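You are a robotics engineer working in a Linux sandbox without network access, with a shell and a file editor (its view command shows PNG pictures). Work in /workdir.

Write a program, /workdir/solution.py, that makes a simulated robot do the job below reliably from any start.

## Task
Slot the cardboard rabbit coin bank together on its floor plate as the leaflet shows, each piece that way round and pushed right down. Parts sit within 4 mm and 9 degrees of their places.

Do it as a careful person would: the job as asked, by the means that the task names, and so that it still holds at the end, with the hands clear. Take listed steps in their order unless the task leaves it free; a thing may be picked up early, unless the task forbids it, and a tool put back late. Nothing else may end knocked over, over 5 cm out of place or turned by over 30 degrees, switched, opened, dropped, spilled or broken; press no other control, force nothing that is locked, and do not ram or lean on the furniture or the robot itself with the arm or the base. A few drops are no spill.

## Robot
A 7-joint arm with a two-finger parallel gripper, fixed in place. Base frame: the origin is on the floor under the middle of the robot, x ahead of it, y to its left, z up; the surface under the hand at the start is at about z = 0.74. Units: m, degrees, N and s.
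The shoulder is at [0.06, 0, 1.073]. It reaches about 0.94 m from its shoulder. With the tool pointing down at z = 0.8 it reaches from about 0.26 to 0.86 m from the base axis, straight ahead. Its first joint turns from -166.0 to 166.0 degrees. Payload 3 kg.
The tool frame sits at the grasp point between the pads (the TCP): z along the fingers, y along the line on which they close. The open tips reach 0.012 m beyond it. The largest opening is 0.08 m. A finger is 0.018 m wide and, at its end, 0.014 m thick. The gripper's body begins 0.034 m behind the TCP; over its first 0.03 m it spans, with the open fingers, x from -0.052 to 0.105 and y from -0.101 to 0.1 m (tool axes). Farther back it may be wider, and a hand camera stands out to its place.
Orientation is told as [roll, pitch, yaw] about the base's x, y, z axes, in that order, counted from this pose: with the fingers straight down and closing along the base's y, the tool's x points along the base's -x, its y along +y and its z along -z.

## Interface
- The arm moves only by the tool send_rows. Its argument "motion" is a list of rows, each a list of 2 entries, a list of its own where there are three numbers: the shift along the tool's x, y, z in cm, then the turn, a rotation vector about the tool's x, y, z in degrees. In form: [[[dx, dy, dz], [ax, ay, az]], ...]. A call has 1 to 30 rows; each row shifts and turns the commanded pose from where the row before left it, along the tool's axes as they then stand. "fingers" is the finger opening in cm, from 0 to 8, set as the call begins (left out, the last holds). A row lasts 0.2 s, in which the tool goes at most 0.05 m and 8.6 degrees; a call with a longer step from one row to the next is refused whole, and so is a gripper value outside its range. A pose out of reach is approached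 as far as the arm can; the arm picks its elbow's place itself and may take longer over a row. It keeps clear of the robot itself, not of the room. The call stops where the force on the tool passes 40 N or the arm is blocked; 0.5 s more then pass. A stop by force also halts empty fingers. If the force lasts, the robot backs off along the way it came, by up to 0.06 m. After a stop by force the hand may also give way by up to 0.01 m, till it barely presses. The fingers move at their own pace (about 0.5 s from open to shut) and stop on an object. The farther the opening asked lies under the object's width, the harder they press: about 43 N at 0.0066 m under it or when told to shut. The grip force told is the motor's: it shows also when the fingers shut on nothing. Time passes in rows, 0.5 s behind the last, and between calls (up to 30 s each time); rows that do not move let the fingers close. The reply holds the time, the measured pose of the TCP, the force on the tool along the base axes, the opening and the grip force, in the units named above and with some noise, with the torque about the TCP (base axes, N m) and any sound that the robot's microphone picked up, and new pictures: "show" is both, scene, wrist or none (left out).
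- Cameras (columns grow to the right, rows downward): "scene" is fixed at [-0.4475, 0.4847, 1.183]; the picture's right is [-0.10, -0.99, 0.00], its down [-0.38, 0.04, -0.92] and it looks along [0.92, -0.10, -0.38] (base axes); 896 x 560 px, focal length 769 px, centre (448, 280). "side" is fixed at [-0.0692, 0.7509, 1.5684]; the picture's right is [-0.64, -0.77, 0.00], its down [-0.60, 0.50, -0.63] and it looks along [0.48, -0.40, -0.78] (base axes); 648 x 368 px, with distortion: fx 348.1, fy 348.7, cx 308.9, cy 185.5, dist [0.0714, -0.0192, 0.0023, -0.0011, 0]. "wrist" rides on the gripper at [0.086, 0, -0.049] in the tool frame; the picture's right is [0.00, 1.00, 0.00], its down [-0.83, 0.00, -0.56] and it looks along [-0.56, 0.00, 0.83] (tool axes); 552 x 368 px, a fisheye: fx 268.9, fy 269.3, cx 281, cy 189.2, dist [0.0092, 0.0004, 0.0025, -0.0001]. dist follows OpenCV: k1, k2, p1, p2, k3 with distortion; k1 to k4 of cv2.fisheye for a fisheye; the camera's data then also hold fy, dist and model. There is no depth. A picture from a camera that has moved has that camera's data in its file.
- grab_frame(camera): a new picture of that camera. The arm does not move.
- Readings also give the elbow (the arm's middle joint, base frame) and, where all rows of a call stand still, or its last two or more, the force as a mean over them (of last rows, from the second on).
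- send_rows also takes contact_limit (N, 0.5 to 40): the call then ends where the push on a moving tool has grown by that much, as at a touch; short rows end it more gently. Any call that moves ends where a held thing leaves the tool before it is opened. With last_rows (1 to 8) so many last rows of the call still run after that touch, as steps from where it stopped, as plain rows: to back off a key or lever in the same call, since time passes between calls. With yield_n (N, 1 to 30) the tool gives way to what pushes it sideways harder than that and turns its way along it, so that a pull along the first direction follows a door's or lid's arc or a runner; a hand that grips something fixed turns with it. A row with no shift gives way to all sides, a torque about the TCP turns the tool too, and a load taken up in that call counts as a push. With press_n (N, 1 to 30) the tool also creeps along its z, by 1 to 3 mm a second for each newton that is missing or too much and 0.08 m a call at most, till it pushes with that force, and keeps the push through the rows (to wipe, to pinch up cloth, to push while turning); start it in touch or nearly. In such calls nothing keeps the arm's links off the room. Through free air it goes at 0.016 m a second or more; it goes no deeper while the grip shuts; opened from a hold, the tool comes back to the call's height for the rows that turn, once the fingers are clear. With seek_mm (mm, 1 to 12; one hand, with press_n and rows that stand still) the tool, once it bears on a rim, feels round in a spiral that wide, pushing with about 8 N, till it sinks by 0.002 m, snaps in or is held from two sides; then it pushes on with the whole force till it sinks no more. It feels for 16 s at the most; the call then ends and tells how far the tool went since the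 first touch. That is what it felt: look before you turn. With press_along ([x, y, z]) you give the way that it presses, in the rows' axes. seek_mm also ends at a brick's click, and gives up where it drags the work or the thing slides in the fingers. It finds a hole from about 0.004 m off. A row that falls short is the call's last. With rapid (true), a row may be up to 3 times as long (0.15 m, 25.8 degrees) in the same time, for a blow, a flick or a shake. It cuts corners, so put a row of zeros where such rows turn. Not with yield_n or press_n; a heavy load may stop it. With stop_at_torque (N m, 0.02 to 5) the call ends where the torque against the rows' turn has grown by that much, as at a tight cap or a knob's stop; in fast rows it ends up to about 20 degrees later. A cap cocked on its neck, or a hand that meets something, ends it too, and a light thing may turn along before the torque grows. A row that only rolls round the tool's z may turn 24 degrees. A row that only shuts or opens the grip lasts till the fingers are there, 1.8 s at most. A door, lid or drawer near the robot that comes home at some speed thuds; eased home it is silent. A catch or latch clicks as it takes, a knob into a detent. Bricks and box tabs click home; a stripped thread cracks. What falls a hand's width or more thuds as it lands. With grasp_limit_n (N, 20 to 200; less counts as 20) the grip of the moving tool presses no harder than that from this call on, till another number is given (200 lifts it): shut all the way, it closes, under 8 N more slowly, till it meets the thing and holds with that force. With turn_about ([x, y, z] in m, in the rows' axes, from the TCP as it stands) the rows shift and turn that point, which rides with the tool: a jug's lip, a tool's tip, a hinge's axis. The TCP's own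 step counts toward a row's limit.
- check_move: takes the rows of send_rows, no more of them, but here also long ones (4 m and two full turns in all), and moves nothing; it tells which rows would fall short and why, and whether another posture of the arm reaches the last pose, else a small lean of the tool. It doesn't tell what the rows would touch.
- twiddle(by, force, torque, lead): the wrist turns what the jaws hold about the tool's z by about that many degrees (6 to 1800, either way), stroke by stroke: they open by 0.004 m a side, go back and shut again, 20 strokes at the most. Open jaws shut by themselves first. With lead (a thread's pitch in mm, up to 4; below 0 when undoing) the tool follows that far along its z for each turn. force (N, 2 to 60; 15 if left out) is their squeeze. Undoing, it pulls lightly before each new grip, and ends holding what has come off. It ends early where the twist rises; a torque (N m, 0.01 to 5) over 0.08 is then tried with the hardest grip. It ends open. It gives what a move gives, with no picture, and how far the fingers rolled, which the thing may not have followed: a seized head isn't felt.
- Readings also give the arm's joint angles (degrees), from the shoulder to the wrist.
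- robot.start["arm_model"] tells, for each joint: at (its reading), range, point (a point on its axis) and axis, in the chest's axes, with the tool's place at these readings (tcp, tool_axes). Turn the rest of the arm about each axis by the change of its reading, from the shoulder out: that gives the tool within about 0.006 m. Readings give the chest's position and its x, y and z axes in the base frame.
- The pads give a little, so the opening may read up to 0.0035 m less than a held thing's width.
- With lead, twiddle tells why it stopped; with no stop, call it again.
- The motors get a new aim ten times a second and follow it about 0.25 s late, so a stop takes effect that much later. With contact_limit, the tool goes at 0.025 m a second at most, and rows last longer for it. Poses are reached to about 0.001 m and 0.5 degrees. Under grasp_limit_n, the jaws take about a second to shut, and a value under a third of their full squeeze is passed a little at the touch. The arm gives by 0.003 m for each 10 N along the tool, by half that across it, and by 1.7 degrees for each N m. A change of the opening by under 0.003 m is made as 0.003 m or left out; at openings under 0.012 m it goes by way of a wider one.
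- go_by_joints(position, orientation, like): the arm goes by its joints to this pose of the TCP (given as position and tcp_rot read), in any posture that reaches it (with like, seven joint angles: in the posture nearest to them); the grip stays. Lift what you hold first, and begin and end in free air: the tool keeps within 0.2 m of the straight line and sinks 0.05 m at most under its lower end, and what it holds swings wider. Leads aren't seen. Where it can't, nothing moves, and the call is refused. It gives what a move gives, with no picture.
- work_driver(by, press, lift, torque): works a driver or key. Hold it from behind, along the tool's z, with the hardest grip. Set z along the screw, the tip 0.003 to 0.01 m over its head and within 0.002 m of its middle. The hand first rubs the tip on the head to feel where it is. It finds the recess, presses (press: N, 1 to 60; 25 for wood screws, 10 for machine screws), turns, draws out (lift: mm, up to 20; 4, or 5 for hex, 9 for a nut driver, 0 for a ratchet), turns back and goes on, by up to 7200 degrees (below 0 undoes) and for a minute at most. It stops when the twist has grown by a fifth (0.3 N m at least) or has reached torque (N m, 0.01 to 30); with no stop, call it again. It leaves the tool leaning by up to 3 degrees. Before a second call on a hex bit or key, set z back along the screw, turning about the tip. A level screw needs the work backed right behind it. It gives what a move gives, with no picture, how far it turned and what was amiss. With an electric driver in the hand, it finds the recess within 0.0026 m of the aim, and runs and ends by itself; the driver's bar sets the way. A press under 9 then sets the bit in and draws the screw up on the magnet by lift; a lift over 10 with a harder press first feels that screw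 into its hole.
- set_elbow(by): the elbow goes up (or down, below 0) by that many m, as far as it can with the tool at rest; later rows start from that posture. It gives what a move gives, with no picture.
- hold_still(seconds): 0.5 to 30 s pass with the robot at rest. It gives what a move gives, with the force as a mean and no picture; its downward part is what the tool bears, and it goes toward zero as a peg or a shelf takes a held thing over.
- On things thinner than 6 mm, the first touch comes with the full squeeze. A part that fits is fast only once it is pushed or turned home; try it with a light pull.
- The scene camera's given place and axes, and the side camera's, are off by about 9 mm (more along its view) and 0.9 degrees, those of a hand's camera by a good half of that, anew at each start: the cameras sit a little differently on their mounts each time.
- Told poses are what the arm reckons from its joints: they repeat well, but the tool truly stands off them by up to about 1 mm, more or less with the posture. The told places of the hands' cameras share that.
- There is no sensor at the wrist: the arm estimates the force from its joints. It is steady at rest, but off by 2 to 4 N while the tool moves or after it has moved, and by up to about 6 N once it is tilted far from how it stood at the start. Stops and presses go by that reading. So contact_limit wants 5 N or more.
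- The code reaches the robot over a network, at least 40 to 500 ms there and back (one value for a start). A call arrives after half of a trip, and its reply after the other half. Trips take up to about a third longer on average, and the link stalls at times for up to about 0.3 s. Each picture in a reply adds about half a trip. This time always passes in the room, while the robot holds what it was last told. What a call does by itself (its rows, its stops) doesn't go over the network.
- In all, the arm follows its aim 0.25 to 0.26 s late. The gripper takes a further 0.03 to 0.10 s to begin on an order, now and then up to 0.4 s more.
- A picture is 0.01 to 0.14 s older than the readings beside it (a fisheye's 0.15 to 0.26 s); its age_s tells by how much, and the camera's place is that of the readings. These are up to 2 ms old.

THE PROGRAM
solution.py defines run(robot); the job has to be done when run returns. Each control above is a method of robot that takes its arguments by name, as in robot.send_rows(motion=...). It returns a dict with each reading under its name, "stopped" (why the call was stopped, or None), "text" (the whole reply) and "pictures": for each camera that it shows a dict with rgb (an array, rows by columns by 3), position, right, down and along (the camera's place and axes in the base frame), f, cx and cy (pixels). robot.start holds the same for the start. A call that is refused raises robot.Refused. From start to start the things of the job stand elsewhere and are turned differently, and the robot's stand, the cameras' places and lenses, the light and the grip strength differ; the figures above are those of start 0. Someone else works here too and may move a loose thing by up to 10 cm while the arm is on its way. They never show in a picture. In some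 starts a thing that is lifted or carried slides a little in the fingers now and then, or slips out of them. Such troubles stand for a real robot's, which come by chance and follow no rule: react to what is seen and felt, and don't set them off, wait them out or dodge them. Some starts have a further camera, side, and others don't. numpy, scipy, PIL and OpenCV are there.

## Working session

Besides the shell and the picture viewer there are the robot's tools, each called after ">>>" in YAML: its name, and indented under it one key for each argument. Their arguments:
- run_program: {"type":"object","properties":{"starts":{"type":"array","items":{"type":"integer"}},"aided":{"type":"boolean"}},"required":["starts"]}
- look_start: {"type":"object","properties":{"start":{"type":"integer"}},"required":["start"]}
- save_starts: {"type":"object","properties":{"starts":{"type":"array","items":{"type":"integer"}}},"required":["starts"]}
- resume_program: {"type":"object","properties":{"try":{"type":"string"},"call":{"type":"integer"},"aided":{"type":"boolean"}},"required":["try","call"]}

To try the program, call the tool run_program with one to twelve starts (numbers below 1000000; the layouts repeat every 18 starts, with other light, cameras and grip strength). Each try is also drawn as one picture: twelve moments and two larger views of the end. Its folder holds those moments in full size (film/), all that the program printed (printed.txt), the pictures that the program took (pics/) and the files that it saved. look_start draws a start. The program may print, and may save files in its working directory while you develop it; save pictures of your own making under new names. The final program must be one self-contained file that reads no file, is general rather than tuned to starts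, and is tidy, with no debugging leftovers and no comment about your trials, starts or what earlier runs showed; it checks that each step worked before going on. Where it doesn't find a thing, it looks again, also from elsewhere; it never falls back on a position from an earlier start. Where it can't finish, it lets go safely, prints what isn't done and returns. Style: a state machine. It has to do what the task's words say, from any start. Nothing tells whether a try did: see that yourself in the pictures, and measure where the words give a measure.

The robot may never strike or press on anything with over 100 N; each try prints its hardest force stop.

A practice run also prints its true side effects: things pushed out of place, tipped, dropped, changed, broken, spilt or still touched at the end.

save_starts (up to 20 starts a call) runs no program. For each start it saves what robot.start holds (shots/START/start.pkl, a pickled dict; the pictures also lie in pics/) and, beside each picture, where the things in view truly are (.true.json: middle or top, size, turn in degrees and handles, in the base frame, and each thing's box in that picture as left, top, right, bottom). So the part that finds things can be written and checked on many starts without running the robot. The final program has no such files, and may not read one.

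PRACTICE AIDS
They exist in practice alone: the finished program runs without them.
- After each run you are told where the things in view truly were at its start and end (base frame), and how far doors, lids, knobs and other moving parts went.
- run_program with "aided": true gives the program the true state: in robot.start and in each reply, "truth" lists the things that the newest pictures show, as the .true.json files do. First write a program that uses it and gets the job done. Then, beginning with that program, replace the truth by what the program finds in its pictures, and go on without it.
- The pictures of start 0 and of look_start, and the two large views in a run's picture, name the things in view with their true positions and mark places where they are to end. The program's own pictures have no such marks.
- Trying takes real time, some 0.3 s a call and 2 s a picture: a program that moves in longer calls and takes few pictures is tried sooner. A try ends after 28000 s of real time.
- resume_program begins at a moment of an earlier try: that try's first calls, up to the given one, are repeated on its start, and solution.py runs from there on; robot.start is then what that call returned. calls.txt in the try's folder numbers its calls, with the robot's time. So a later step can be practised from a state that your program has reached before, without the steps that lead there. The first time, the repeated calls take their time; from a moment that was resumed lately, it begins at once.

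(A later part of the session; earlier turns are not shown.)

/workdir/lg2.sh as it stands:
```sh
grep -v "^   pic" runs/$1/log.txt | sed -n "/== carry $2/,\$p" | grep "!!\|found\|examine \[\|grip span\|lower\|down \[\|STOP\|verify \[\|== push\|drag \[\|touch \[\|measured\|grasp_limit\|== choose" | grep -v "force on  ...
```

>>> run_program:
  starts: [412,413,414,415,416,417,418,419,420,421,422,423]

```text
start 412: the program ran to its end; ended at 790 s after 245 calls; force stops 0; side effects: none; picture: runs/031_start412/film.png
truly, at the start (base frame, m): rabbit flank middle [0.376, 0.703, 0.789], turned -45.0 degrees; rabbit flank middle [0.274, 0.805, 0.789], turned -45.0 degrees; rabbit chest middle [0.634, 0.445, 0.804], turned -45.0 degrees; rabbit rump middle [0.733, 0.346, 0.797], turned -45.0 degrees; hind foot middle [0.221, 0.519, 0.763], turned -45.0 degrees; hind foot middle [0.15, 0.59, 0.763], turned -45.0 degrees; rabbit tail middle [0.277, 0.575, 0.771], turned -45.0 degrees; front paw middle [0.447, 0.293, 0.768], turned -45.0 degrees; front paw middle [0.511, 0.229, 0.768], turned -45.0 degrees; rabbit carrot middle [0.185, 0.667, 0.763], turned -45.0 degrees; rabbit muzzle middle [0.323, 0.643, 0.788], turned -45.0 degrees; rabbit face middle [0.235, 0.731, 0.783], turned -45.0 degrees; whisker piece middle [0.595, 0.257, 0.765], turned -45.0 degrees; rabbit ear middle [0.578, 0.388, 0.793], turned -45.0 degrees; rabbit ear middle [0.638, 0.328, 0.793], turned -45.0 degrees; slotted rabbit back middle [0.507, 0.346, 0.759], turned -45.0 degrees
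truly, at the end (base frame, m): rabbit flank middle [0.471, 0.534, 0.788], turned -45.0 degrees; rabbit flank middle [0.433, 0.496, 0.788], turned -45.0 degrees; rabbit chest middle [0.421, 0.546, 0.81], turned -135.0 degrees; rabbit rump middle [0.475, 0.492, 0.803], turned -135.0 degrees; hind foot middle [0.447, 0.593, 0.769], turned -44.0 degrees; hind foot middle [0.374, 0.52, 0.769], turned -45.0 degrees; rabbit tail middle [0.486, 0.48, 0.829], turned -45.0 degrees; front paw middle [0.437, 0.583, 0.802], turned -45.0 degrees; front paw middle [0.384, 0.531, 0.802], turned -45.0 degrees; rabbit carrot middle [0.403, 0.563, 0.812], turned 45.0 degrees; rabbit muzzle middle [0.407, 0.56, 0.849], turned -43.0 degrees; rabbit face middle [0.41, 0.557, 0.87], turned -130.0 degrees; whisker piece middle [0.392, 0.574, 0.853], turned -134.0 degrees; rabbit ear middle [0.424, 0.566, 0.915], turned -40.0 degrees; rabbit ear middle [0.403, 0.542, 0.916], turned -45.0 degrees; slotted rabbit back middle [0.448, 0.519, 0.823], turned 135.0 degrees
The rabbit is put together.
drawn 0.0 probes 1 t 789.6

start 413: the program ran to its end; ended at 791 s after 253 calls; force stops 1, the hardest at 40 N; side effects: none; picture: runs/031_start413/film.png
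truly, at the start (base frame, m): rabbit flank middle [0.482, 0.667, 0.789], turned -45.0 degrees; rabbit flank middle [0.38, 0.77, 0.789], turned -45.0 degrees; rabbit chest middle [0.74, 0.409, 0.804], turned -45.0 degrees; rabbit rump middle [0.839, 0.31, 0.797], turned -45.0 degrees; hind foot middle [0.327, 0.484, 0.763], turned -45.0 degrees; hind foot middle [0.256, 0.554, 0.763], turned -45.0 degrees; rabbit tail middle [0.383, 0.54, 0.771], turned -45.0 degrees; front paw middle [0.553, 0.257, 0.768], turned -45.0 degrees; front paw middle [0.617, 0.194, 0.768], turned -45.0 degrees; rabbit carrot middle [0.291, 0.632, 0.763], turned -45.0 degrees; rabbit muzzle middle [0.429, 0.608, 0.788], turned -45.0 degrees; rabbit face middle [0.341, 0.696, 0.783], turned -45.0 degrees; whisker piece middle [0.701, 0.222, 0.765], turned -45.0 degrees; rabbit ear middle [0.684, 0.353, 0.793], turned -45.0 degrees; rabbit ear middle [0.744, 0.293, 0.793], turned -45.0 degrees; slotted rabbit back middle [0.613, 0.31, 0.759], turned -45.0 degrees
truly, at the end (base frame, m): rabbit flank middle [0.576, 0.5, 0.788], turned -44.0 degrees; rabbit flank middle [0.538, 0.461, 0.788], turned -44.0 degrees; rabbit chest middle [0.525, 0.511, 0.81], turned -134.0 degrees; rabbit rump middle [0.579, 0.458, 0.803], turned -134.0 degrees; hind foot middle [0.55, 0.558, 0.769], turned -43.0 degrees; hind foot middle [0.478, 0.484, 0.769], turned -45.0 degrees; rabbit tail middle [0.591, 0.446, 0.829], turned -44.0 degrees; front paw middle [0.54, 0.548, 0.802], turned -44.0 degrees; front paw middle [0.488, 0.495, 0.802], turned -44.0 degrees; rabbit carrot middle [0.506, 0.527, 0.812], turned 46.0 degrees; rabbit muzzle middle [0.511, 0.525, 0.849], turned -44.0 degrees; rabbit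 face middle [0.514, 0.522, 0.87], turned -132.0 degrees; whisker piece middle [0.495, 0.54, 0.853], turned -135.0 degrees; rabbit ear middle [0.528, 0.53, 0.915], turned -42.0 degrees; rabbit ear middle [0.506, 0.506, 0.915], turned -42.0 degrees; slotted rabbit back middle [0.552, 0.484, 0.823], turned 136.0 degrees
The rabbit is put together.
drawn 0.6 probes 0 t 790.8

start 414: the program ran to its end; ended at 1544 s after 421 calls; force stops 0; side effects: none; picture: runs/031_start414/film.png
truly, at the start (base frame, m): rabbit flank middle [0.341, 0.597, 0.789], turned -45.0 degrees; rabbit flank middle [0.238, 0.699, 0.789], turned -45.0 degrees; rabbit chest middle [0.599, 0.339, 0.804], turned -45.0 degrees; rabbit rump middle [0.698, 0.24, 0.797], turned -45.0 degrees; hind foot middle [0.185, 0.413, 0.763], turned -45.0 degrees; hind foot middle [0.115, 0.484, 0.763], turned -45.0 degrees; rabbit tail middle [0.242, 0.469, 0.771], turned -45.0 degrees; front paw middle [0.412, 0.187, 0.768], turned -45.0 degrees; front paw middle [0.475, 0.123, 0.768], turned -45.0 degrees; rabbit carrot middle [0.15, 0.561, 0.763], turned -45.0 degrees; rabbit muzzle middle [0.288, 0.537, 0.788], turned -45.0 degrees; rabbit face middle [0.199, 0.625, 0.783], turned -45.0 degrees; whisker piece middle [0.56, 0.151, 0.765], turned -45.0 degrees; rabbit ear middle [0.542, 0.282, 0.793], turned -45.0 degrees; rabbit ear middle [0.602, 0.222, 0.793], turned -45.0 degrees; slotted rabbit back middle [0.472, 0.24, 0.759], turned -45.0 degrees
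truly, at the end (base frame, m): rabbit flank middle [0.435, 0.428, 0.788], turned -44.0 degrees; rabbit flank middle [0.397, 0.389, 0.788], turned -44.0 degrees; rabbit chest middle [0.384, 0.439, 0.81], turned -134.0 degrees; rabbit rump middle [0.439, 0.386, 0.803], turned -134.0 degrees; hind foot middle [0.409, 0.487, 0.769], turned -43.0 degrees; hind foot middle [0.337, 0.413, 0.769], turned -46.0 degrees; rabbit tail middle [0.451, 0.375, 0.829], turned -44.0 degrees; front paw middle [0.399, 0.476, 0.802], turned -44.0 degrees; front paw middle [0.348, 0.423, 0.802], turned -44.0 degrees; rabbit carrot middle [0.366, 0.455, 0.812], turned 46.0 degrees; rabbit muzzle middle [0.371, 0.454, 0.85], turned -48.0 degrees; rabbit face middle [0.374, 0.45, 0.871], turned -132.0 degrees; whisker piece middle [0.357, 0.469, 0.854], turned -132.0 degrees; rabbit ear middle [0.388, 0.458, 0.916], turned -42.0 degrees; rabbit ear middle [0.366, 0.434, 0.915], turned -44.0 degrees; slotted rabbit back middle [0.412, 0.413, 0.823], turned 136.0 degrees
carry, far paw: out of reach
verify, near ear: not seen in its place
verify, near ear: not seen in its place
grasp, near ear: not in the fingers
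The rabbit is put together.
drawn 0.0 probes 8 t 1543.4

start 415: the program ran to its end; ended at 837 s after 260 calls; force stops 0; side effects: none; picture: runs/031_start415/film.png
truly, at the start (base frame, m): rabbit flank middle [0.412, 0.667, 0.789], turned -45.0 degrees; rabbit flank middle [0.309, 0.77, 0.789], turned -45.0 degrees; rabbit chest middle [0.67, 0.409, 0.804], turned -45.0 degrees; rabbit rump middle [0.769, 0.31, 0.797], turned -45.0 degrees; hind foot middle [0.256, 0.484, 0.763], turned -45.0 degrees; hind foot middle [0.185, 0.554, 0.763], turned -45.0 degrees; rabbit tail middle [0.313, 0.54, 0.771], turned -45.0 degrees; front paw middle [0.482, 0.257, 0.768], turned -45.0 degrees; front paw middle [0.546, 0.194, 0.768], turned -45.0 degrees; rabbit carrot middle [0.221, 0.632, 0.763], turned -45.0 degrees; rabbit muzzle middle [0.358, 0.608, 0.788], turned -45.0 degrees; rabbit face middle [0.27, 0.696, 0.783], turned -45.0 degrees; whisker piece middle [0.631, 0.222, 0.765], turned -45.0 degrees; rabbit ear middle [0.613, 0.353, 0.793], turned -45.0 degrees; rabbit ear middle [0.673, 0.293, 0.793], turned -45.0 degrees; slotted rabbit back middle [0.542, 0.31, 0.759], turned -45.0 degrees
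truly, at the end (base frame, m): rabbit flank middle [0.507, 0.498, 0.788], turned -45.0 degrees; rabbit flank middle [0.468, 0.46, 0.788], turned -45.0 degrees; rabbit chest middle [0.456, 0.51, 0.81], turned -135.0 degrees; rabbit rump middle [0.51, 0.456, 0.803], turned -135.0 degrees; hind foot middle [0.482, 0.558, 0.769], turned -44.0 degrees; hind foot middle [0.409, 0.484, 0.769], turned -44.0 degrees; rabbit tail middle [0.521, 0.445, 0.83], turned -45.0 degrees; front paw middle [0.472, 0.547, 0.802], turned -45.0 degrees; front paw middle [0.42, 0.495, 0.802], turned -45.0 degrees; rabbit carrot middle [0.438, 0.527, 0.812], turned 45.0 degrees; rabbit muzzle middle [0.442, 0.524, 0.849], turned -45.0 degrees; rabbit face middle [0.445, 0.521, 0.87], turned -134.0 degrees; whisker piece middle [0.427, 0.539, 0.853], turned -135.0 degrees; rabbit ear middle [0.46, 0.529, 0.915], turned -44.0 degrees; rabbit ear middle [0.438, 0.506, 0.915], turned -45.0 degrees; slotted rabbit back middle [0.483, 0.483, 0.823], turned 135.0 degrees
The rabbit is put together.
drawn 0.0 probes 6 t 836.6

start 416: the program ran to its end; ended at 885 s after 266 calls; force stops 0; side effects: none; picture: runs/031_start416/film.png
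truly, at the start (base frame, m): rabbit flank middle [0.412, 0.597, 0.789], turned -45.0 degrees; rabbit flank middle [0.309, 0.699, 0.789], turned -45.0 degrees; rabbit chest middle [0.67, 0.339, 0.804], turned -45.0 degrees; rabbit rump middle [0.769, 0.24, 0.797], turned -45.0 degrees; hind foot middle [0.256, 0.413, 0.763], turned -45.0 degrees; hind foot middle [0.185, 0.484, 0.763], turned -45.0 degrees; rabbit tail middle [0.313, 0.469, 0.771], turned -45.0 degrees; front paw middle [0.482, 0.187, 0.768], turned -45.0 degrees; front paw middle [0.546, 0.123, 0.768], turned -45.0 degrees; rabbit carrot middle [0.221, 0.561, 0.763], turned -45.0 degrees; rabbit muzzle middle [0.358, 0.537, 0.788], turned -45.0 degrees; rabbit face middle [0.27, 0.625, 0.783], turned -45.0 degrees; whisker piece middle [0.631, 0.151, 0.765], turned -45.0 degrees; rabbit ear middle [0.613, 0.282, 0.793], turned -45.0 degrees; rabbit ear middle [0.673, 0.222, 0.793], turned -45.0 degrees; slotted rabbit back middle [0.542, 0.24, 0.759], turned -45.0 degrees
truly, at the end (base frame, m): rabbit flank middle [0.492, 0.401, 0.788], turned -47.0 degrees; rabbit flank middle [0.453, 0.364, 0.788], turned -47.0 degrees; rabbit chest middle [0.443, 0.414, 0.81], turned -137.0 degrees; rabbit rump middle [0.494, 0.358, 0.803], turned -137.0 degrees; hind foot middle [0.47, 0.461, 0.769], turned -47.0 degrees; hind foot middle [0.395, 0.39, 0.769], turned -47.0 degrees; rabbit tail middle [0.505, 0.347, 0.829], turned -47.0 degrees; front paw middle [0.459, 0.451, 0.802], turned -47.0 degrees; front paw middle [0.406, 0.4, 0.802], turned -47.0 degrees; rabbit carrot middle [0.425, 0.432, 0.812], turned 43.0 degrees; rabbit muzzle middle [0.43, 0.429, 0.849], turned -48.0 degrees; rabbit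 face middle [0.432, 0.426, 0.87], turned -135.0 degrees; whisker piece middle [0.416, 0.445, 0.853], turned -138.0 degrees; rabbit ear middle [0.446, 0.433, 0.916], turned -45.0 degrees; rabbit ear middle [0.423, 0.411, 0.915], turned -47.0 degrees; slotted rabbit back middle [0.468, 0.387, 0.823], turned 133.0 degrees
grasp, far paw: not in the fingers
The rabbit is put together.
drawn 0.0 probes 0 t 884.4

start 417: the program ran to its end; ended at 901 s after 267 calls; force stops 0; side effects: none; picture: runs/031_start417/film.png
truly, at the start (base frame, m): rabbit flank middle [0.341, 0.597, 0.789], turned -45.0 degrees; rabbit flank middle [0.238, 0.699, 0.789], turned -45.0 degrees; rabbit chest middle [0.599, 0.339, 0.804], turned -45.0 degrees; rabbit rump middle [0.698, 0.24, 0.797], turned -45.0 degrees; hind foot middle [0.185, 0.413, 0.763], turned -45.0 degrees; hind foot middle [0.115, 0.484, 0.763], turned -45.0 degrees; rabbit tail middle [0.242, 0.469, 0.771], turned -45.0 degrees; front paw middle [0.412, 0.187, 0.768], turned -45.0 degrees; front paw middle [0.475, 0.123, 0.768], turned -45.0 degrees; rabbit carrot middle [0.15, 0.561, 0.763], turned -45.0 degrees; rabbit muzzle middle [0.288, 0.537, 0.788], turned -45.0 degrees; rabbit face middle [0.199, 0.625, 0.783], turned -45.0 degrees; whisker piece middle [0.56, 0.151, 0.765], turned -45.0 degrees; rabbit ear middle [0.542, 0.282, 0.793], turned -45.0 degrees; rabbit ear middle [0.602, 0.222, 0.793], turned -45.0 degrees; slotted rabbit back middle [0.472, 0.24, 0.759], turned -45.0 degrees
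truly, at the end (base frame, m): rabbit flank middle [0.435, 0.428, 0.788], turned -45.0 degrees; rabbit flank middle [0.397, 0.389, 0.788], turned -45.0 degrees; rabbit chest middle [0.385, 0.439, 0.81], turned -135.0 degrees; rabbit rump middle [0.439, 0.386, 0.803], turned -135.0 degrees; hind foot middle [0.411, 0.487, 0.769], turned -45.0 degrees; hind foot middle [0.338, 0.413, 0.769], turned -45.0 degrees; rabbit tail middle [0.45, 0.374, 0.829], turned -45.0 degrees; front paw middle [0.4, 0.476, 0.802], turned -45.0 degrees; front paw middle [0.348, 0.424, 0.802], turned -45.0 degrees; rabbit carrot middle [0.367, 0.456, 0.812], turned 45.0 degrees; rabbit muzzle middle [0.371, 0.453, 0.849], turned -45.0 degrees; rabbit face middle [0.374, 0.45, 0.87], turned -133.0 degrees; whisker piece middle [0.356, 0.468, 0.853], turned -134.0 degrees; rabbit ear middle [0.389, 0.459, 0.915], turned -43.0 degrees; rabbit ear middle [0.366, 0.435, 0.915], turned -45.0 degrees; slotted rabbit back middle [0.412, 0.412, 0.823], turned 135.0 degrees
carry, far paw: out of reach
The rabbit is put together.
drawn 0.0 probes 1 t 900.6

start 418: the program ran to its end; ended at 788 s after 261 calls; force stops 2, the hardest at 40 N; side effects: none; picture: runs/031_start418/film.png
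truly, at the start (base frame, m): rabbit flank middle [0.447, 0.703, 0.789], turned -45.0 degrees; rabbit flank middle [0.344, 0.805, 0.789], turned -45.0 degrees; rabbit chest middle [0.705, 0.445, 0.804], turned -45.0 degrees; rabbit rump middle [0.804, 0.346, 0.797], turned -45.0 degrees; hind foot middle [0.291, 0.519, 0.763], turned -45.0 degrees; hind foot middle [0.221, 0.59, 0.763], turned -45.0 degrees; rabbit tail middle [0.348, 0.575, 0.771], turned -45.0 degrees; front paw middle [0.518, 0.293, 0.768], turned -45.0 degrees; front paw middle [0.581, 0.229, 0.768], turned -45.0 degrees; rabbit carrot middle [0.256, 0.667, 0.763], turned -45.0 degrees; rabbit muzzle middle [0.394, 0.643, 0.788], turned -45.0 degrees; rabbit face middle [0.305, 0.731, 0.783], turned -45.0 degrees; whisker piece middle [0.666, 0.257, 0.765], turned -45.0 degrees; rabbit ear middle [0.648, 0.388, 0.793], turned -45.0 degrees; rabbit ear middle [0.708, 0.328, 0.793], turned -45.0 degrees; slotted rabbit back middle [0.578, 0.346, 0.759], turned -45.0 degrees
truly, at the end (base frame, m): rabbit flank middle [0.541, 0.534, 0.788], turned -45.0 degrees; rabbit flank middle [0.502, 0.495, 0.788], turned -45.0 degrees; rabbit chest middle [0.49, 0.546, 0.81], turned -135.0 degrees; rabbit rump middle [0.544, 0.492, 0.803], turned -135.0 degrees; hind foot middle [0.516, 0.593, 0.769], turned -43.0 degrees; hind foot middle [0.443, 0.519, 0.769], turned -45.0 degrees; rabbit tail middle [0.555, 0.48, 0.829], turned -45.0 degrees; front paw middle [0.506, 0.582, 0.802], turned -45.0 degrees; front paw middle [0.453, 0.53, 0.802], turned -45.0 degrees; rabbit carrot middle [0.472, 0.562, 0.812], turned 45.0 degrees; rabbit muzzle middle [0.476, 0.56, 0.849], turned -45.0 degrees; rabbit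 face middle [0.479, 0.556, 0.87], turned -134.0 degrees; whisker piece middle [0.461, 0.575, 0.853], turned -135.0 degrees; rabbit ear middle [0.493, 0.564, 0.915], turned -44.0 degrees; rabbit ear middle [0.471, 0.541, 0.915], turned -45.0 degrees; slotted rabbit back middle [0.517, 0.519, 0.823], turned 135.0 degrees
The rabbit is put together.
drawn -0.2 probes 0 t 788.2

start 419: the program ran to its end; ended at 849 s after 258 calls; force stops 0; side effects: none; picture: runs/031_start419/film.png
truly, at the start (base frame, m): rabbit flank middle [0.412, 0.738, 0.789], turned -45.0 degrees; rabbit flank middle [0.309, 0.841, 0.789], turned -45.0 degrees; rabbit chest middle [0.67, 0.48, 0.804], turned -45.0 degrees; rabbit rump middle [0.769, 0.381, 0.797], turned -45.0 degrees; hind foot middle [0.256, 0.554, 0.763], turned -45.0 degrees; hind foot middle [0.185, 0.625, 0.763], turned -45.0 degrees; rabbit tail middle [0.313, 0.611, 0.771], turned -45.0 degrees; front paw middle [0.482, 0.328, 0.768], turned -45.0 degrees; front paw middle [0.546, 0.264, 0.768], turned -45.0 degrees; rabbit carrot middle [0.221, 0.703, 0.763], turned -45.0 degrees; rabbit muzzle middle [0.358, 0.678, 0.788], turned -45.0 degrees; rabbit face middle [0.27, 0.767, 0.783], turned -45.0 degrees; whisker piece middle [0.631, 0.293, 0.765], turned -45.0 degrees; rabbit ear middle [0.613, 0.424, 0.793], turned -45.0 degrees; rabbit ear middle [0.673, 0.364, 0.793], turned -45.0 degrees; slotted rabbit back middle [0.542, 0.381, 0.759], turned -45.0 degrees
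truly, at the end (base frame, m): rabbit flank middle [0.506, 0.569, 0.788], turned -45.0 degrees; rabbit flank middle [0.468, 0.531, 0.788], turned -45.0 degrees; rabbit chest middle [0.456, 0.581, 0.81], turned -135.0 degrees; rabbit rump middle [0.51, 0.527, 0.803], turned -135.0 degrees; hind foot middle [0.482, 0.628, 0.769], turned -45.0 degrees; hind foot middle [0.408, 0.555, 0.769], turned -45.0 degrees; rabbit tail middle [0.521, 0.515, 0.83], turned -45.0 degrees; front paw middle [0.472, 0.618, 0.802], turned -45.0 degrees; front paw middle [0.419, 0.566, 0.802], turned -45.0 degrees; rabbit carrot middle [0.438, 0.598, 0.812], turned 45.0 degrees; rabbit muzzle middle [0.442, 0.595, 0.849], turned -45.0 degrees; rabbit face middle [0.444, 0.592, 0.87], turned -133.0 degrees; whisker piece middle [0.427, 0.61, 0.853], turned -136.0 degrees; rabbit ear middle [0.458, 0.599, 0.916], turned -43.0 degrees; rabbit ear middle [0.436, 0.576, 0.915], turned -43.0 degrees; slotted rabbit back middle [0.482, 0.554, 0.823], turned 135.0 degrees
The rabbit is put together.
drawn -0.1 probes 0 t 849.3

start 420: the program ran to its end; ended at 795 s after 235 calls; force stops 0; side effects: none; picture: runs/031_start420/film.png
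truly, at the start (base frame, m): rabbit flank middle [0.447, 0.632, 0.789], turned -45.0 degrees; rabbit flank middle [0.344, 0.735, 0.789], turned -45.0 degrees; rabbit chest middle [0.705, 0.374, 0.804], turned -45.0 degrees; rabbit rump middle [0.804, 0.275, 0.797], turned -45.0 degrees; hind foot middle [0.291, 0.448, 0.763], turned -45.0 degrees; hind foot middle [0.221, 0.519, 0.763], turned -45.0 degrees; rabbit tail middle [0.348, 0.505, 0.771], turned -45.0 degrees; front paw middle [0.518, 0.222, 0.768], turned -45.0 degrees; front paw middle [0.581, 0.158, 0.768], turned -45.0 degrees; rabbit carrot middle [0.256, 0.597, 0.763], turned -45.0 degrees; rabbit muzzle middle [0.394, 0.572, 0.788], turned -45.0 degrees; rabbit face middle [0.305, 0.66, 0.783], turned -45.0 degrees; whisker piece middle [0.666, 0.187, 0.765], turned -45.0 degrees; rabbit ear middle [0.648, 0.318, 0.793], turned -45.0 degrees; rabbit ear middle [0.708, 0.257, 0.793], turned -45.0 degrees; slotted rabbit back middle [0.578, 0.275, 0.759], turned -45.0 degrees
truly, at the end (base frame, m): rabbit flank middle [0.542, 0.463, 0.788], turned -45.0 degrees; rabbit flank middle [0.504, 0.425, 0.788], turned -45.0 degrees; rabbit chest middle [0.492, 0.475, 0.81], turned -135.0 degrees; rabbit rump middle [0.546, 0.421, 0.803], turned -135.0 degrees; hind foot middle [0.518, 0.522, 0.769], turned -44.0 degrees; hind foot middle [0.444, 0.449, 0.769], turned -45.0 degrees; rabbit tail middle [0.557, 0.41, 0.83], turned -45.0 degrees; front paw middle [0.507, 0.512, 0.802], turned -45.0 degrees; front paw middle [0.455, 0.46, 0.802], turned -45.0 degrees; rabbit carrot middle [0.474, 0.492, 0.812], turned 45.0 degrees; rabbit muzzle middle [0.478, 0.49, 0.849], turned -48.0 degrees; rabbit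 face middle [0.481, 0.487, 0.87], turned -132.0 degrees; whisker piece middle [0.464, 0.506, 0.854], turned -138.0 degrees; rabbit ear middle [0.495, 0.495, 0.915], turned -42.0 degrees; rabbit ear middle [0.473, 0.471, 0.915], turned -45.0 degrees; slotted rabbit back middle [0.519, 0.448, 0.823], turned 135.0 degrees
The rabbit is put together.
drawn 0.0 probes 0 t 794.9

start 421: the program ran to its end; ended at 835 s after 244 calls; force stops 0; side effects: none; picture: runs/031_start421/film.png
truly, at the start (base frame, m): rabbit flank middle [0.447, 0.632, 0.789], turned -45.0 degrees; rabbit flank middle [0.344, 0.735, 0.789], turned -45.0 degrees; rabbit chest middle [0.705, 0.374, 0.804], turned -45.0 degrees; rabbit rump middle [0.804, 0.275, 0.797], turned -45.0 degrees; hind foot middle [0.291, 0.448, 0.763], turned -45.0 degrees; hind foot middle [0.221, 0.519, 0.763], turned -45.0 degrees; rabbit tail middle [0.348, 0.505, 0.771], turned -45.0 degrees; front paw middle [0.518, 0.222, 0.768], turned -45.0 degrees; front paw middle [0.581, 0.158, 0.768], turned -45.0 degrees; rabbit carrot middle [0.256, 0.597, 0.763], turned -45.0 degrees; rabbit muzzle middle [0.394, 0.572, 0.788], turned -45.0 degrees; rabbit face middle [0.305, 0.66, 0.783], turned -45.0 degrees; whisker piece middle [0.666, 0.187, 0.765], turned -45.0 degrees; rabbit ear middle [0.648, 0.318, 0.793], turned -45.0 degrees; rabbit ear middle [0.708, 0.257, 0.793], turned -45.0 degrees; slotted rabbit back middle [0.578, 0.275, 0.759], turned -45.0 degrees
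truly, at the end (base frame, m): rabbit flank middle [0.541, 0.463, 0.788], turned -45.0 degrees; rabbit flank middle [0.503, 0.425, 0.788], turned -45.0 degrees; rabbit chest middle [0.491, 0.475, 0.81], turned -135.0 degrees; rabbit rump middle [0.545, 0.421, 0.803], turned -135.0 degrees; hind foot middle [0.516, 0.523, 0.769], turned -45.0 degrees; hind foot middle [0.443, 0.45, 0.769], turned -45.0 degrees; rabbit tail middle [0.556, 0.41, 0.829], turned -45.0 degrees; front paw middle [0.506, 0.512, 0.802], turned -45.0 degrees; front paw middle [0.454, 0.46, 0.802], turned -45.0 degrees; rabbit carrot middle [0.473, 0.491, 0.812], turned 45.0 degrees; rabbit muzzle middle [0.477, 0.489, 0.849], turned -45.0 degrees; rabbit face middle [0.48, 0.485, 0.87], turned -133.0 degrees; whisker piece middle [0.462, 0.504, 0.854], turned -135.0 degrees; rabbit ear middle [0.495, 0.494, 0.915], turned -41.0 degrees; rabbit ear middle [0.473, 0.47, 0.915], turned -45.0 degrees; slotted rabbit back middle [0.518, 0.448, 0.823], turned 135.0 degrees
inspect, whiskers: not where it was
The rabbit is put together.
drawn 0.0 probes 0 t 834.7

start 422: the program ran to its end; ended at 739 s after 241 calls; force stops 0; side effects: none; picture: runs/031_start422/film.png
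truly, at the start (base frame, m): rabbit flank middle [0.412, 0.667, 0.789], turned -45.0 degrees; rabbit flank middle [0.309, 0.77, 0.789], turned -45.0 degrees; rabbit chest middle [0.67, 0.409, 0.804], turned -45.0 degrees; rabbit rump middle [0.769, 0.31, 0.797], turned -45.0 degrees; hind foot middle [0.256, 0.484, 0.763], turned -45.0 degrees; hind foot middle [0.185, 0.554, 0.763], turned -45.0 degrees; rabbit tail middle [0.313, 0.54, 0.771], turned -45.0 degrees; front paw middle [0.482, 0.257, 0.768], turned -45.0 degrees; front paw middle [0.546, 0.194, 0.768], turned -45.0 degrees; rabbit carrot middle [0.221, 0.632, 0.763], turned -45.0 degrees; rabbit muzzle middle [0.358, 0.608, 0.788], turned -45.0 degrees; rabbit face middle [0.27, 0.696, 0.783], turned -45.0 degrees; whisker piece middle [0.631, 0.222, 0.765], turned -45.0 degrees; rabbit ear middle [0.613, 0.353, 0.793], turned -45.0 degrees; rabbit ear middle [0.673, 0.293, 0.793], turned -45.0 degrees; slotted rabbit back middle [0.542, 0.31, 0.759], turned -45.0 degrees
truly, at the end (base frame, m): rabbit flank middle [0.508, 0.498, 0.788], turned -45.0 degrees; rabbit flank middle [0.47, 0.459, 0.788], turned -45.0 degrees; rabbit chest middle [0.458, 0.51, 0.81], turned -135.0 degrees; rabbit rump middle [0.512, 0.456, 0.803], turned -135.0 degrees; hind foot middle [0.483, 0.557, 0.769], turned -44.0 degrees; hind foot middle [0.41, 0.484, 0.769], turned -45.0 degrees; rabbit tail middle [0.523, 0.444, 0.829], turned -45.0 degrees; front paw middle [0.473, 0.546, 0.802], turned -45.0 degrees; front paw middle [0.421, 0.494, 0.802], turned -45.0 degrees; rabbit carrot middle [0.44, 0.526, 0.812], turned 45.0 degrees; rabbit muzzle middle [0.444, 0.524, 0.849], turned -45.0 degrees; rabbit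 face middle [0.447, 0.52, 0.87], turned -133.0 degrees; whisker piece middle [0.429, 0.538, 0.854], turned -136.0 degrees; rabbit ear middle [0.461, 0.528, 0.915], turned -43.0 degrees; rabbit ear middle [0.439, 0.505, 0.915], turned -44.0 degrees; slotted rabbit back middle [0.485, 0.483, 0.823], turned 135.0 degrees
The rabbit is put together.
drawn 0.0 probes 0 t 738.9

start 423: the program ran to its end; ended at 813 s after 252 calls; force stops 0; side effects: none; picture: runs/031_start423/film.png
truly, at the start (base frame, m): rabbit flank middle [0.447, 0.632, 0.789], turned -45.0 degrees; rabbit flank middle [0.344, 0.735, 0.789], turned -45.0 degrees; rabbit chest middle [0.705, 0.374, 0.804], turned -45.0 degrees; rabbit rump middle [0.804, 0.275, 0.797], turned -45.0 degrees; hind foot middle [0.291, 0.448, 0.763], turned -45.0 degrees; hind foot middle [0.221, 0.519, 0.763], turned -45.0 degrees; rabbit tail middle [0.348, 0.505, 0.771], turned -45.0 degrees; front paw middle [0.518, 0.222, 0.768], turned -45.0 degrees; front paw middle [0.581, 0.158, 0.768], turned -45.0 degrees; rabbit carrot middle [0.256, 0.597, 0.763], turned -45.0 degrees; rabbit muzzle middle [0.394, 0.572, 0.788], turned -45.0 degrees; rabbit face middle [0.305, 0.66, 0.783], turned -45.0 degrees; whisker piece middle [0.666, 0.187, 0.765], turned -45.0 degrees; rabbit ear middle [0.648, 0.318, 0.793], turned -45.0 degrees; rabbit ear middle [0.708, 0.257, 0.793], turned -45.0 degrees; slotted rabbit back middle [0.578, 0.275, 0.759], turned -45.0 degrees
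truly, at the end (base frame, m): rabbit flank middle [0.542, 0.462, 0.788], turned -45.0 degrees; rabbit flank middle [0.503, 0.424, 0.788], turned -45.0 degrees; rabbit chest middle [0.491, 0.474, 0.81], turned -135.0 degrees; rabbit rump middle [0.545, 0.42, 0.803], turned -135.0 degrees; hind foot middle [0.516, 0.522, 0.769], turned -44.0 degrees; hind foot middle [0.443, 0.448, 0.769], turned -45.0 degrees; rabbit tail middle [0.557, 0.409, 0.829], turned -45.0 degrees; front paw middle [0.506, 0.511, 0.802], turned -45.0 degrees; front paw middle [0.454, 0.459, 0.802], turned -45.0 degrees; rabbit carrot middle [0.473, 0.49, 0.812], turned 45.0 degrees; rabbit muzzle middle [0.478, 0.489, 0.849], turned -48.0 degrees; rabbit face middle [0.481, 0.485, 0.87], turned -134.0 degrees; whisker piece middle [0.464, 0.504, 0.854], turned -138.0 degrees; rabbit ear middle [0.495, 0.493, 0.916], turned -42.0 degrees; rabbit ear middle [0.473, 0.469, 0.915], turned -45.0 degrees; slotted rabbit back middle [0.518, 0.447, 0.823], turned 135.0 degrees
carry, near foot: stopped in row 12: the held thing left the tool; the command
The rabbit is put together.
drawn 0.0 probes 0 t 812.7
```

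```bash
cd /workdir; ls runs/031_start412; for s in 413 418; do echo "--- $s"; grep -n "STOP" runs/031_start$s/log.txt | grep -v "changed by" | cut -c1-330; done; grep -B12 -A6 "40 N\|passed" runs/031_start418/log.txt | sed 's/ j \[[^]]*\]//' | cut -c1-220 | head -60
```

```text
calls.txt
film
film.png
log.pks
log.txt
pics
printed.txt
solution.py
--- 413
658:   call 27 {} t 771.5 F [0.6, -0.5, 0.6] w 0.0795 0.1 j [46.9, 28.4, -2.5, 130.9, 1.8, 36.1, -2.3] STOP stopped in row 21: the force on the tool passed its limit at 40 N (the readings are from after the stop); the commanded pose is now the measured one 
--- 418
661:   call 27 {} t 755.1 F [-1.1, 0.4, 0.2] w 0.0797 0.1 j [51.1, 26.7, -0.6, 134.5, 3.3, 34.0, 2.7] STOP stopped in row 12: the force on the tool passed its limit at 40 N (the readings are from after the stop); the commanded pose is now the measured one 
668:   call 22 {} t 768.7 F [-1.3, -1.1, 0.5] w 0.0797 0.0 j [50.0, 28.1, 0.1, 131.4, 2.7, 35.9, 3.1] STOP stopped in row 14: the force on the tool passed its limit at 40 N (the readings are from after the stop); the commanded pose is now the measured one 
   verify [-1.4  0.2 -0.2 -0.1  0.2 -4.8] 0.77
   verify [-1.3 -0.2  3.3 -0.1  0.8 -6.3] 0.51
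   verify [-1.2  0.1  7.7 -0.7  0.4 -3. ] 0.34
   bearer far paw [-0.1 -0.4 -0.1  0.4 -0.9 -0.5] 0.0
   bearer near paw [-0.3 -0.2 -0.2  0.6 -1.6  0.1] 0.6
   bearer muzzle [-0.9 -0.1 -0.2  0.4 -2.  -0.3] 0.72
   bearer face [ 0.  -0.5 -0.2  0.5 -0.4 -0.4] 0.49
== choose near ear
== push_back 
   call 16 {'show': 'wrist', 'fingers': 8} t 750.1 F [-1.7, 0.6, 0.3] w 0.0797 0.0  
   pic -1 push_back0
   call 8 {'contact_limit': 10} t 752.3 F [-0.9, 0.1, -0.2] w 0.0797 0.0  
   call 27 {} t 755.1 F [-1.1, 0.4, 0.2] w 0.0797 0.1 STOP stopped in row 12: the force on the tool passed its limit at 40 N (the readings are from after the stop); the commanded pose is now the measured one 
   call 5 {} t 756.7 F [-1.0, 0.0, 1.3] w 0.0797 0.0  
   call 12 {'show': 'wrist'} t 759.6 F [-1.4, -0.1, 0.6] w 0.0797 0.1  
   pic -1 push_back1
   call 12 {'show': 'wrist', 'fingers': 8} t 763.2 F [-2.0, 0.3, 0.6] w 0.0797 0.1  
   pic -1 push_back2
   call 8 {'contact_limit': 10} t 765.4 F [-1.3, 0.3, 0.5] w 0.0797 0.1  
   call 22 {} t 768.7 F [-1.3, -1.1, 0.5] w 0.0797 0.0 STOP stopped in row 14: the force on the tool passed its limit at 40 N (the readings are from after the stop); the commanded pose is now the measured one 
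   call 5 {} t 770.3 F [-0.7, -0.1, 0.7] w 0.0797 0.1  
   call 12 {'show': 'wrist'} t 773.3 F [-0.2, -0.6, 0.1] w 0.0797 0.0  
   pic -1 push_back3
   call 11 {'show': 'wrist', 'fingers': 8} t 776.6 F [-1.7, -0.4, 0.2] w 0.0797 0.1  
   pic -1 push_back4
   call 8 {'contact_limit': 10} t 778.8 F [-0.7, 0.8, 0.8] w 0.0797 0.2  
```

View /workdir/runs/031_start414/film.png

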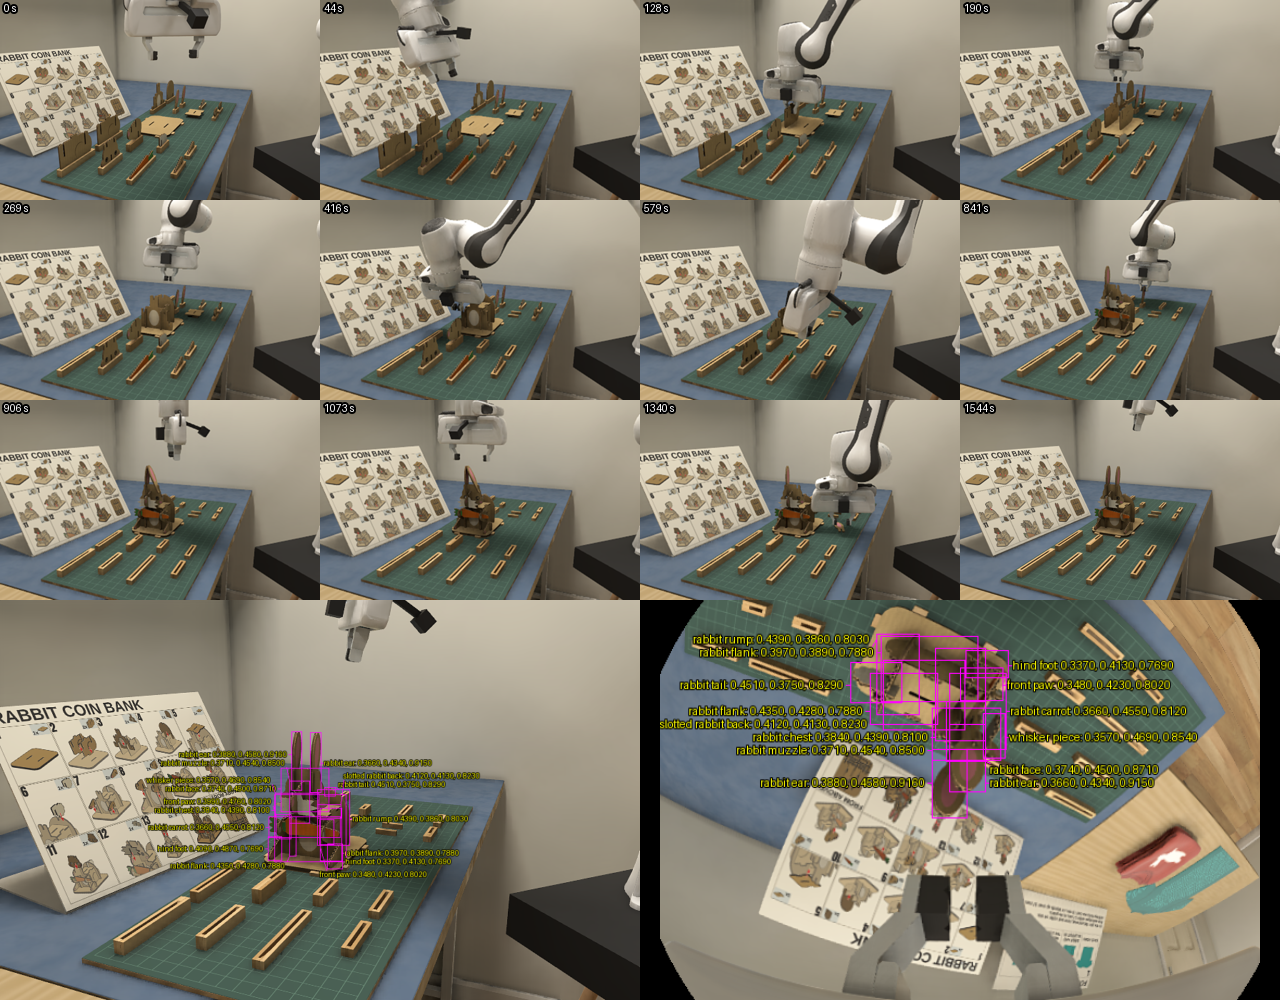

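```bash
cd /workdir; f() { grep -v "^   pic" runs/031_start$1/log.txt | sed -n "/$2/,\$p" | head -$3 | sed 's/; the commanded.*//; s/(the readings[^)]*)//' | cut -c1-${4:-260}; }; f 414 "== carry far paw" 14 420; echo; f 417 "== carry far paw" 8 420
```

```text
== carry far paw
   call 19 {'show': 'wrist'} t 483.8 F [-1.7, 2.2, -0.5] w 0.0037 41.5 j [163.7, -74.7, -90.1, 115.0, -76.4, 83.1, -36.9]  ['out of reach, approached as far as the arm can: row 14 (row 14: joint 1 at its end (1 is at the shoulder); short by 0.012 m and 0.0 degrees)']
== recover far paw
   call 8 {} t 486.4 F [-0.1, 1.9, -0.8] w 0.0037 41.2 j [163.4, -71.6, -84.4, 112.8, -71.1, 87.5, -38.2]  
   call 1 {} t 487.4 F [-0.2, 2.0, -0.8] w 0.0037 42.2 j [163.4, -71.6, -84.5, 112.8, -71.1, 87.5, -38.1]  
   joints
   call 15 {'show': 'wrist'} t 496.4 F [-1.5, 2.1, -0.2] w 0.0037 42.3 j [49.6, -18.9, 1.9, 154.2, 1.0, 44.7, 5.6]  
== carry far paw
   call 21 {'show': 'wrist'} t 510.8 F [-0.2, 2.1, -2.6] w 0.0037 41.7 j [51.3, 22.6, 4.5, 119.4, -2.7, 38.0, -77.4]  
   alike [ 0.  0.  0. -0. -0.  0.] 0.91
== insert far paw
   call 30 {'contact_limit': 8} t 517.8 F [-0.4, 1.0, 2.3] w 0.0037 42.3 j [53.1, 29.7, 2.6, 118.7, -2.4, 31.5, -77.5]  
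   call 4 {'contact_limit': 8} t 519.5 F [-1.7, -0.3, 6.6] w 0.0037 42.5 j [53.2, 30.7, 2.5, 118.4, -2.8, 30.9, -77.1]  
   lower [-0.  -1.1  0.8  0.1  0.1  0.1] -0.81

== carry far paw
   call 19 {'show': 'wrist'} t 496.4 F [-1.0, 0.2, 0.4] w 0.0039 20.9 j [163.8, -71.7, -91.7, 114.9, -74.0, 81.1, -37.6]  ['out of reach, approached as far as the arm can: row 14 (row 14: joint 1 at its end (1 is at the shoulder); short by 0.015 m and 0.0 degrees)']
== recover far paw
   call 8 {} t 498.8 F [-0.6, 0.0, -1.6] w 0.0039 21.1 j [163.0, -68.8, -85.9, 112.9, -68.9, 85.6, -39.0]  
   call 1 {} t 499.7 F [-0.6, 0.0, -1.5] w 0.0039 21.4 j [163.0, -68.8, -85.9, 112.9, -68.9, 85.5, -39.0]  
   joints
   call 15 {'show': 'wrist'} t 507.5 F [-1.1, 0.0, 0.8] w 0.0039 20.9 j [47.9, -18.8, 3.6, 154.1, 1.6, 44.7, 5.3]  
== carry far paw
```

```bash
cd /workdir; sh lg2.sh 031_start414 "near ear" 60; grep -v "^   pic" runs/031_start414/log.txt | sed -n "/== grasp near ear/,/== verify near ear/p" | head -50 | sed 's/ j \[[^]]*\]//; s/; the commanded.*//' | cut -c1-200
```

```text
 measured [-0 0 0 ] 0.98 at [-250 -200 162] L11 L11
 verify [-0 0 0 -0 1 -0] 0.24
 verify [-1 -0 -0 -0 -1 -0] 0.25
 verify [-1 -0 3 -2 -0 0] 0.3
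 verify [-1 -0 7 -1 -0 1 ] 0.3
  0.82 0.65 [-48 -4 174] n [ 0 90 -45] ex 0.75 G 29 tool [-47 -10 184 4 16 -88] aside [ -2 -142 22 -1 1 60 ] w 0.0291 19 down
  1.74 0.89 [ -0 -137 45] n [-83 56 -0] ex 0.94 G 4 tool [ 0 -135 78 -0 0 55 ] aside None w 0.0034 41 L11 L11
 verify [-0 0 0 -0 0 1] 0.25
 verify [-1 -0 -0 -0 -1 1] 0.18
 verify [-0 -0 3 -1 -1 0] 0.23
 verify [-1 -0 7 -1 -1 2] 0.2
  0.73 0.60 [-49 -3 174] n [ -5 87 -48] ex 0.74 G 4 tool [ -41 17 212 0 -42 -165] aside None w 0.0112 42.1
  0.75 0.58 [-48 -7 174] n [-11 89 -44] ex 0.69 G 4 tool [-64 -13 172 -17 -58 24] aside [ -4 -140 22 -0 2 30 ] w 0.0034 41 down
  1.67 0.87 [ 41 -114 15] n [-50 86 1] ex 0.91
 drag [ -0 -18 0 0 0 0] 0.0
 touch [-1 0 0 0 -0 0] 0.0
  1.89 0.95 [ 43 -131 2] n [ -1 -0 100] ex 0.84 G 20 tool [ 18 -143 13 0 -0 18] aside [ -23 -139 2 80 46 46] w 0.0192 20 down
  1.89 0.94 [ -3 -145 2] n [ -1 0 100] ex 0.89 G 28 tool [ -1 -148 16 65 -14 143 ] aside [ 2 -133 22 2 1 -120 ] w 0.0273 19 down
  1.78 0.92 [ -0 -138 45] n [ 85 -53 -0] ex 0.93 G 4 tool [ -1 -140 78 0 0 -122] aside None w 0.0034 42 L-0
 verify [ 0 -0 -0 1 -0 -4] 0.64
 verify [-0 -0 -0 0 0 -4] 0.55
 verify [-0 -0 3 1 1 -6] 0.36
 verify [-1 -0 7 -0 -0 -3] 0.19
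== choose near ear

== grasp near ear
   grip span 4.0 tool [280.2   0.2  77.1  -0.1  14.5  -0.3] aside None
   call 17 {'show': 'wrist', 'fingers': 1.55} t 836.2 F [-1.3, 1.3, -0.8] w 0.0158 0.2  
   call 7 {'contact_limit': 10} t 838.6 F [0.8, 2.7, 2.5] w 0.0158 0.0  
   call 1 {'fingers': 0, 'grasp_limit_n': 200} t 839.8 F [0.6, 2.8, 2.3] w 0.0034 42.0  
   call 3 {'show': 'wrist'} t 841.3 F [0.6, 2.6, 2.2] w 0.0034 41.9  
== carry near ear
   call 23 {'show': 'wrist'} t 846.9 F [-0.9, 2.1, -0.9] w 0.0034 41.7  
   alike [ 0. -0.  0. -0.  0. -0.] 0.68
== measure near ear
   call 23 {'show': 'scene'} t 852.6 F [-1.2, 2.9, 0.9] w 0.0034 42.1  
   call 27 {'show': 'scene'} t 859.1 F [0.5, 2.0, 0.6] w 0.0034 41.7  
   call 3 {'show': 'wrist'} t 860.7 F [0.4, 1.6, 0.4] w 0.0034 42.2  
   measured [-0.2  0.6  0. ] share 0.98 at [-250. -200.  162.] 
== carry near ear
   call 27 {'show': 'wrist'} t 867.7 F [-0.8, 2.8, -1.8] w 0.0034 42.0  
   alike [ 0. -0.  0. -0.  0. -0.] 0.86
== insert near ear
   call 30 {'contact_limit': 8} t 874.8 F [0.4, 2.0, 2.5] w 0.0034 41.9 STOP stopped in row 30: the force on the tool changed by as much as was asked
   lower [ -0.6   1.  -11.1  -0.1  -0.1   0. ] 11.13
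   call 2 {} t 876.0 F [0.4, 2.5, 0.3] w 0.0034 42.3  
   call 9 {'contact_limit': 8} t 877.8 F [-1.8, 2.7, 2.7] w 0.0034 42.1 STOP stopped in row 5: the force on the tool changed by as much as was asked
   lower [  0.5  -0.3 -10.7  -0.1  -0.1   0. ] 10.7
== release near ear
   call 1 {} t 878.8 F [-2.0, 0.8, 1.7] w 0.0034 42.0  
   call 1 {'fingers': 0.85} t 880.0 F [-1.3, 1.9, -0.1] w 0.009 0.1  
   call 6 {} t 882.0 F [1.0, 0.5, 1.1] w 0.009 0.0  
== verify near ear
== grasp near ear
   grip span 29.6 tool [-47.5 -10.  184.9   4.6  16.8 -88.8] aside [  -2.4 -142.1   22.2   -1.1    1.9   60. ]
   call 10 {'show': 'wrist', 'fingers': np.float64(4.110399005758835)} t 959.2 F [0.6, 0.8, -2.6] w 0.0415 0.0  
   call 7 {'contact_limit': 10} t 961.6 F [0.9, 0.2, -0.1] w 0.0415 0.1  
   call 1 {'fingers': 0, 'grasp_limit_n': 20} t 963.3 F [0.8, 0.3, 0.0] w 0.0291 19.9  
   call 3 {'show': 'wrist'} t 964.7 F [0.8, 0.4, 0.0] w 0.0291 19.7  
== stand_aside near ear
   call 27 {'show': 'wrist'} t 971.1 F [-0.4, 1.3, 0.3] w 0.0291 19.7  
   call 19 {'contact_limit': 6} t 976.0 F [-0.7, 0.3, 0.3] w 0.0291 19.9 STOP stopped in row 19: the force on the tool changed by as much as was asked
   down [-1.2 -0.3 -0.2 -0.1 -0.2  0. ] 0.0
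   call 1 {'fingers': np.float64(4.110399005758835)} t 977.1 F [-0.9, 0.2, 0.4] w 0.0409 0.1  
   call 6 {} t 979.2 F [0.2, 0.4, 1.4] w 0.0409 0.0  
== miss near ear
== search near ear
   call 28 {'show': 'wrist', 'fingers': 8} t 985.9 F [-1.6, 1.5, -0.5] w 0.08 0.1  
   call 13 {'show': 'wrist', 'fingers': 8} t 989.6 F [-0.1, 0.8, -0.4] w 0.08 0.0  
   call 11 {'show': 'wrist', 'fingers': 8} t 992.8 F [-0.1, 1.9, -1.0] w 0.08 0.0  
   call 11 {'show': 'wrist', 'fingers': 8} t 996.1 F [-1.0, 4.2, -0.3] w 0.08 0.1  
   call 13 {'show': 'wrist', 'fingers': 8} t 999.8 F [-2.3, -0.4, -0.5] w 0.08 0.1  
   found 1.74 share 0.89 [  -0.9 -137.1   45.7] n [-83.  56.  -0.]
   found 1.41 share 0.65 [  -1.9 -138.7   44.2] n [ 83. -56.   0.]
   found 0.98 share 0.37 [  -0.8 -137.    43.7] n [ 82. -57.  -0.]
```

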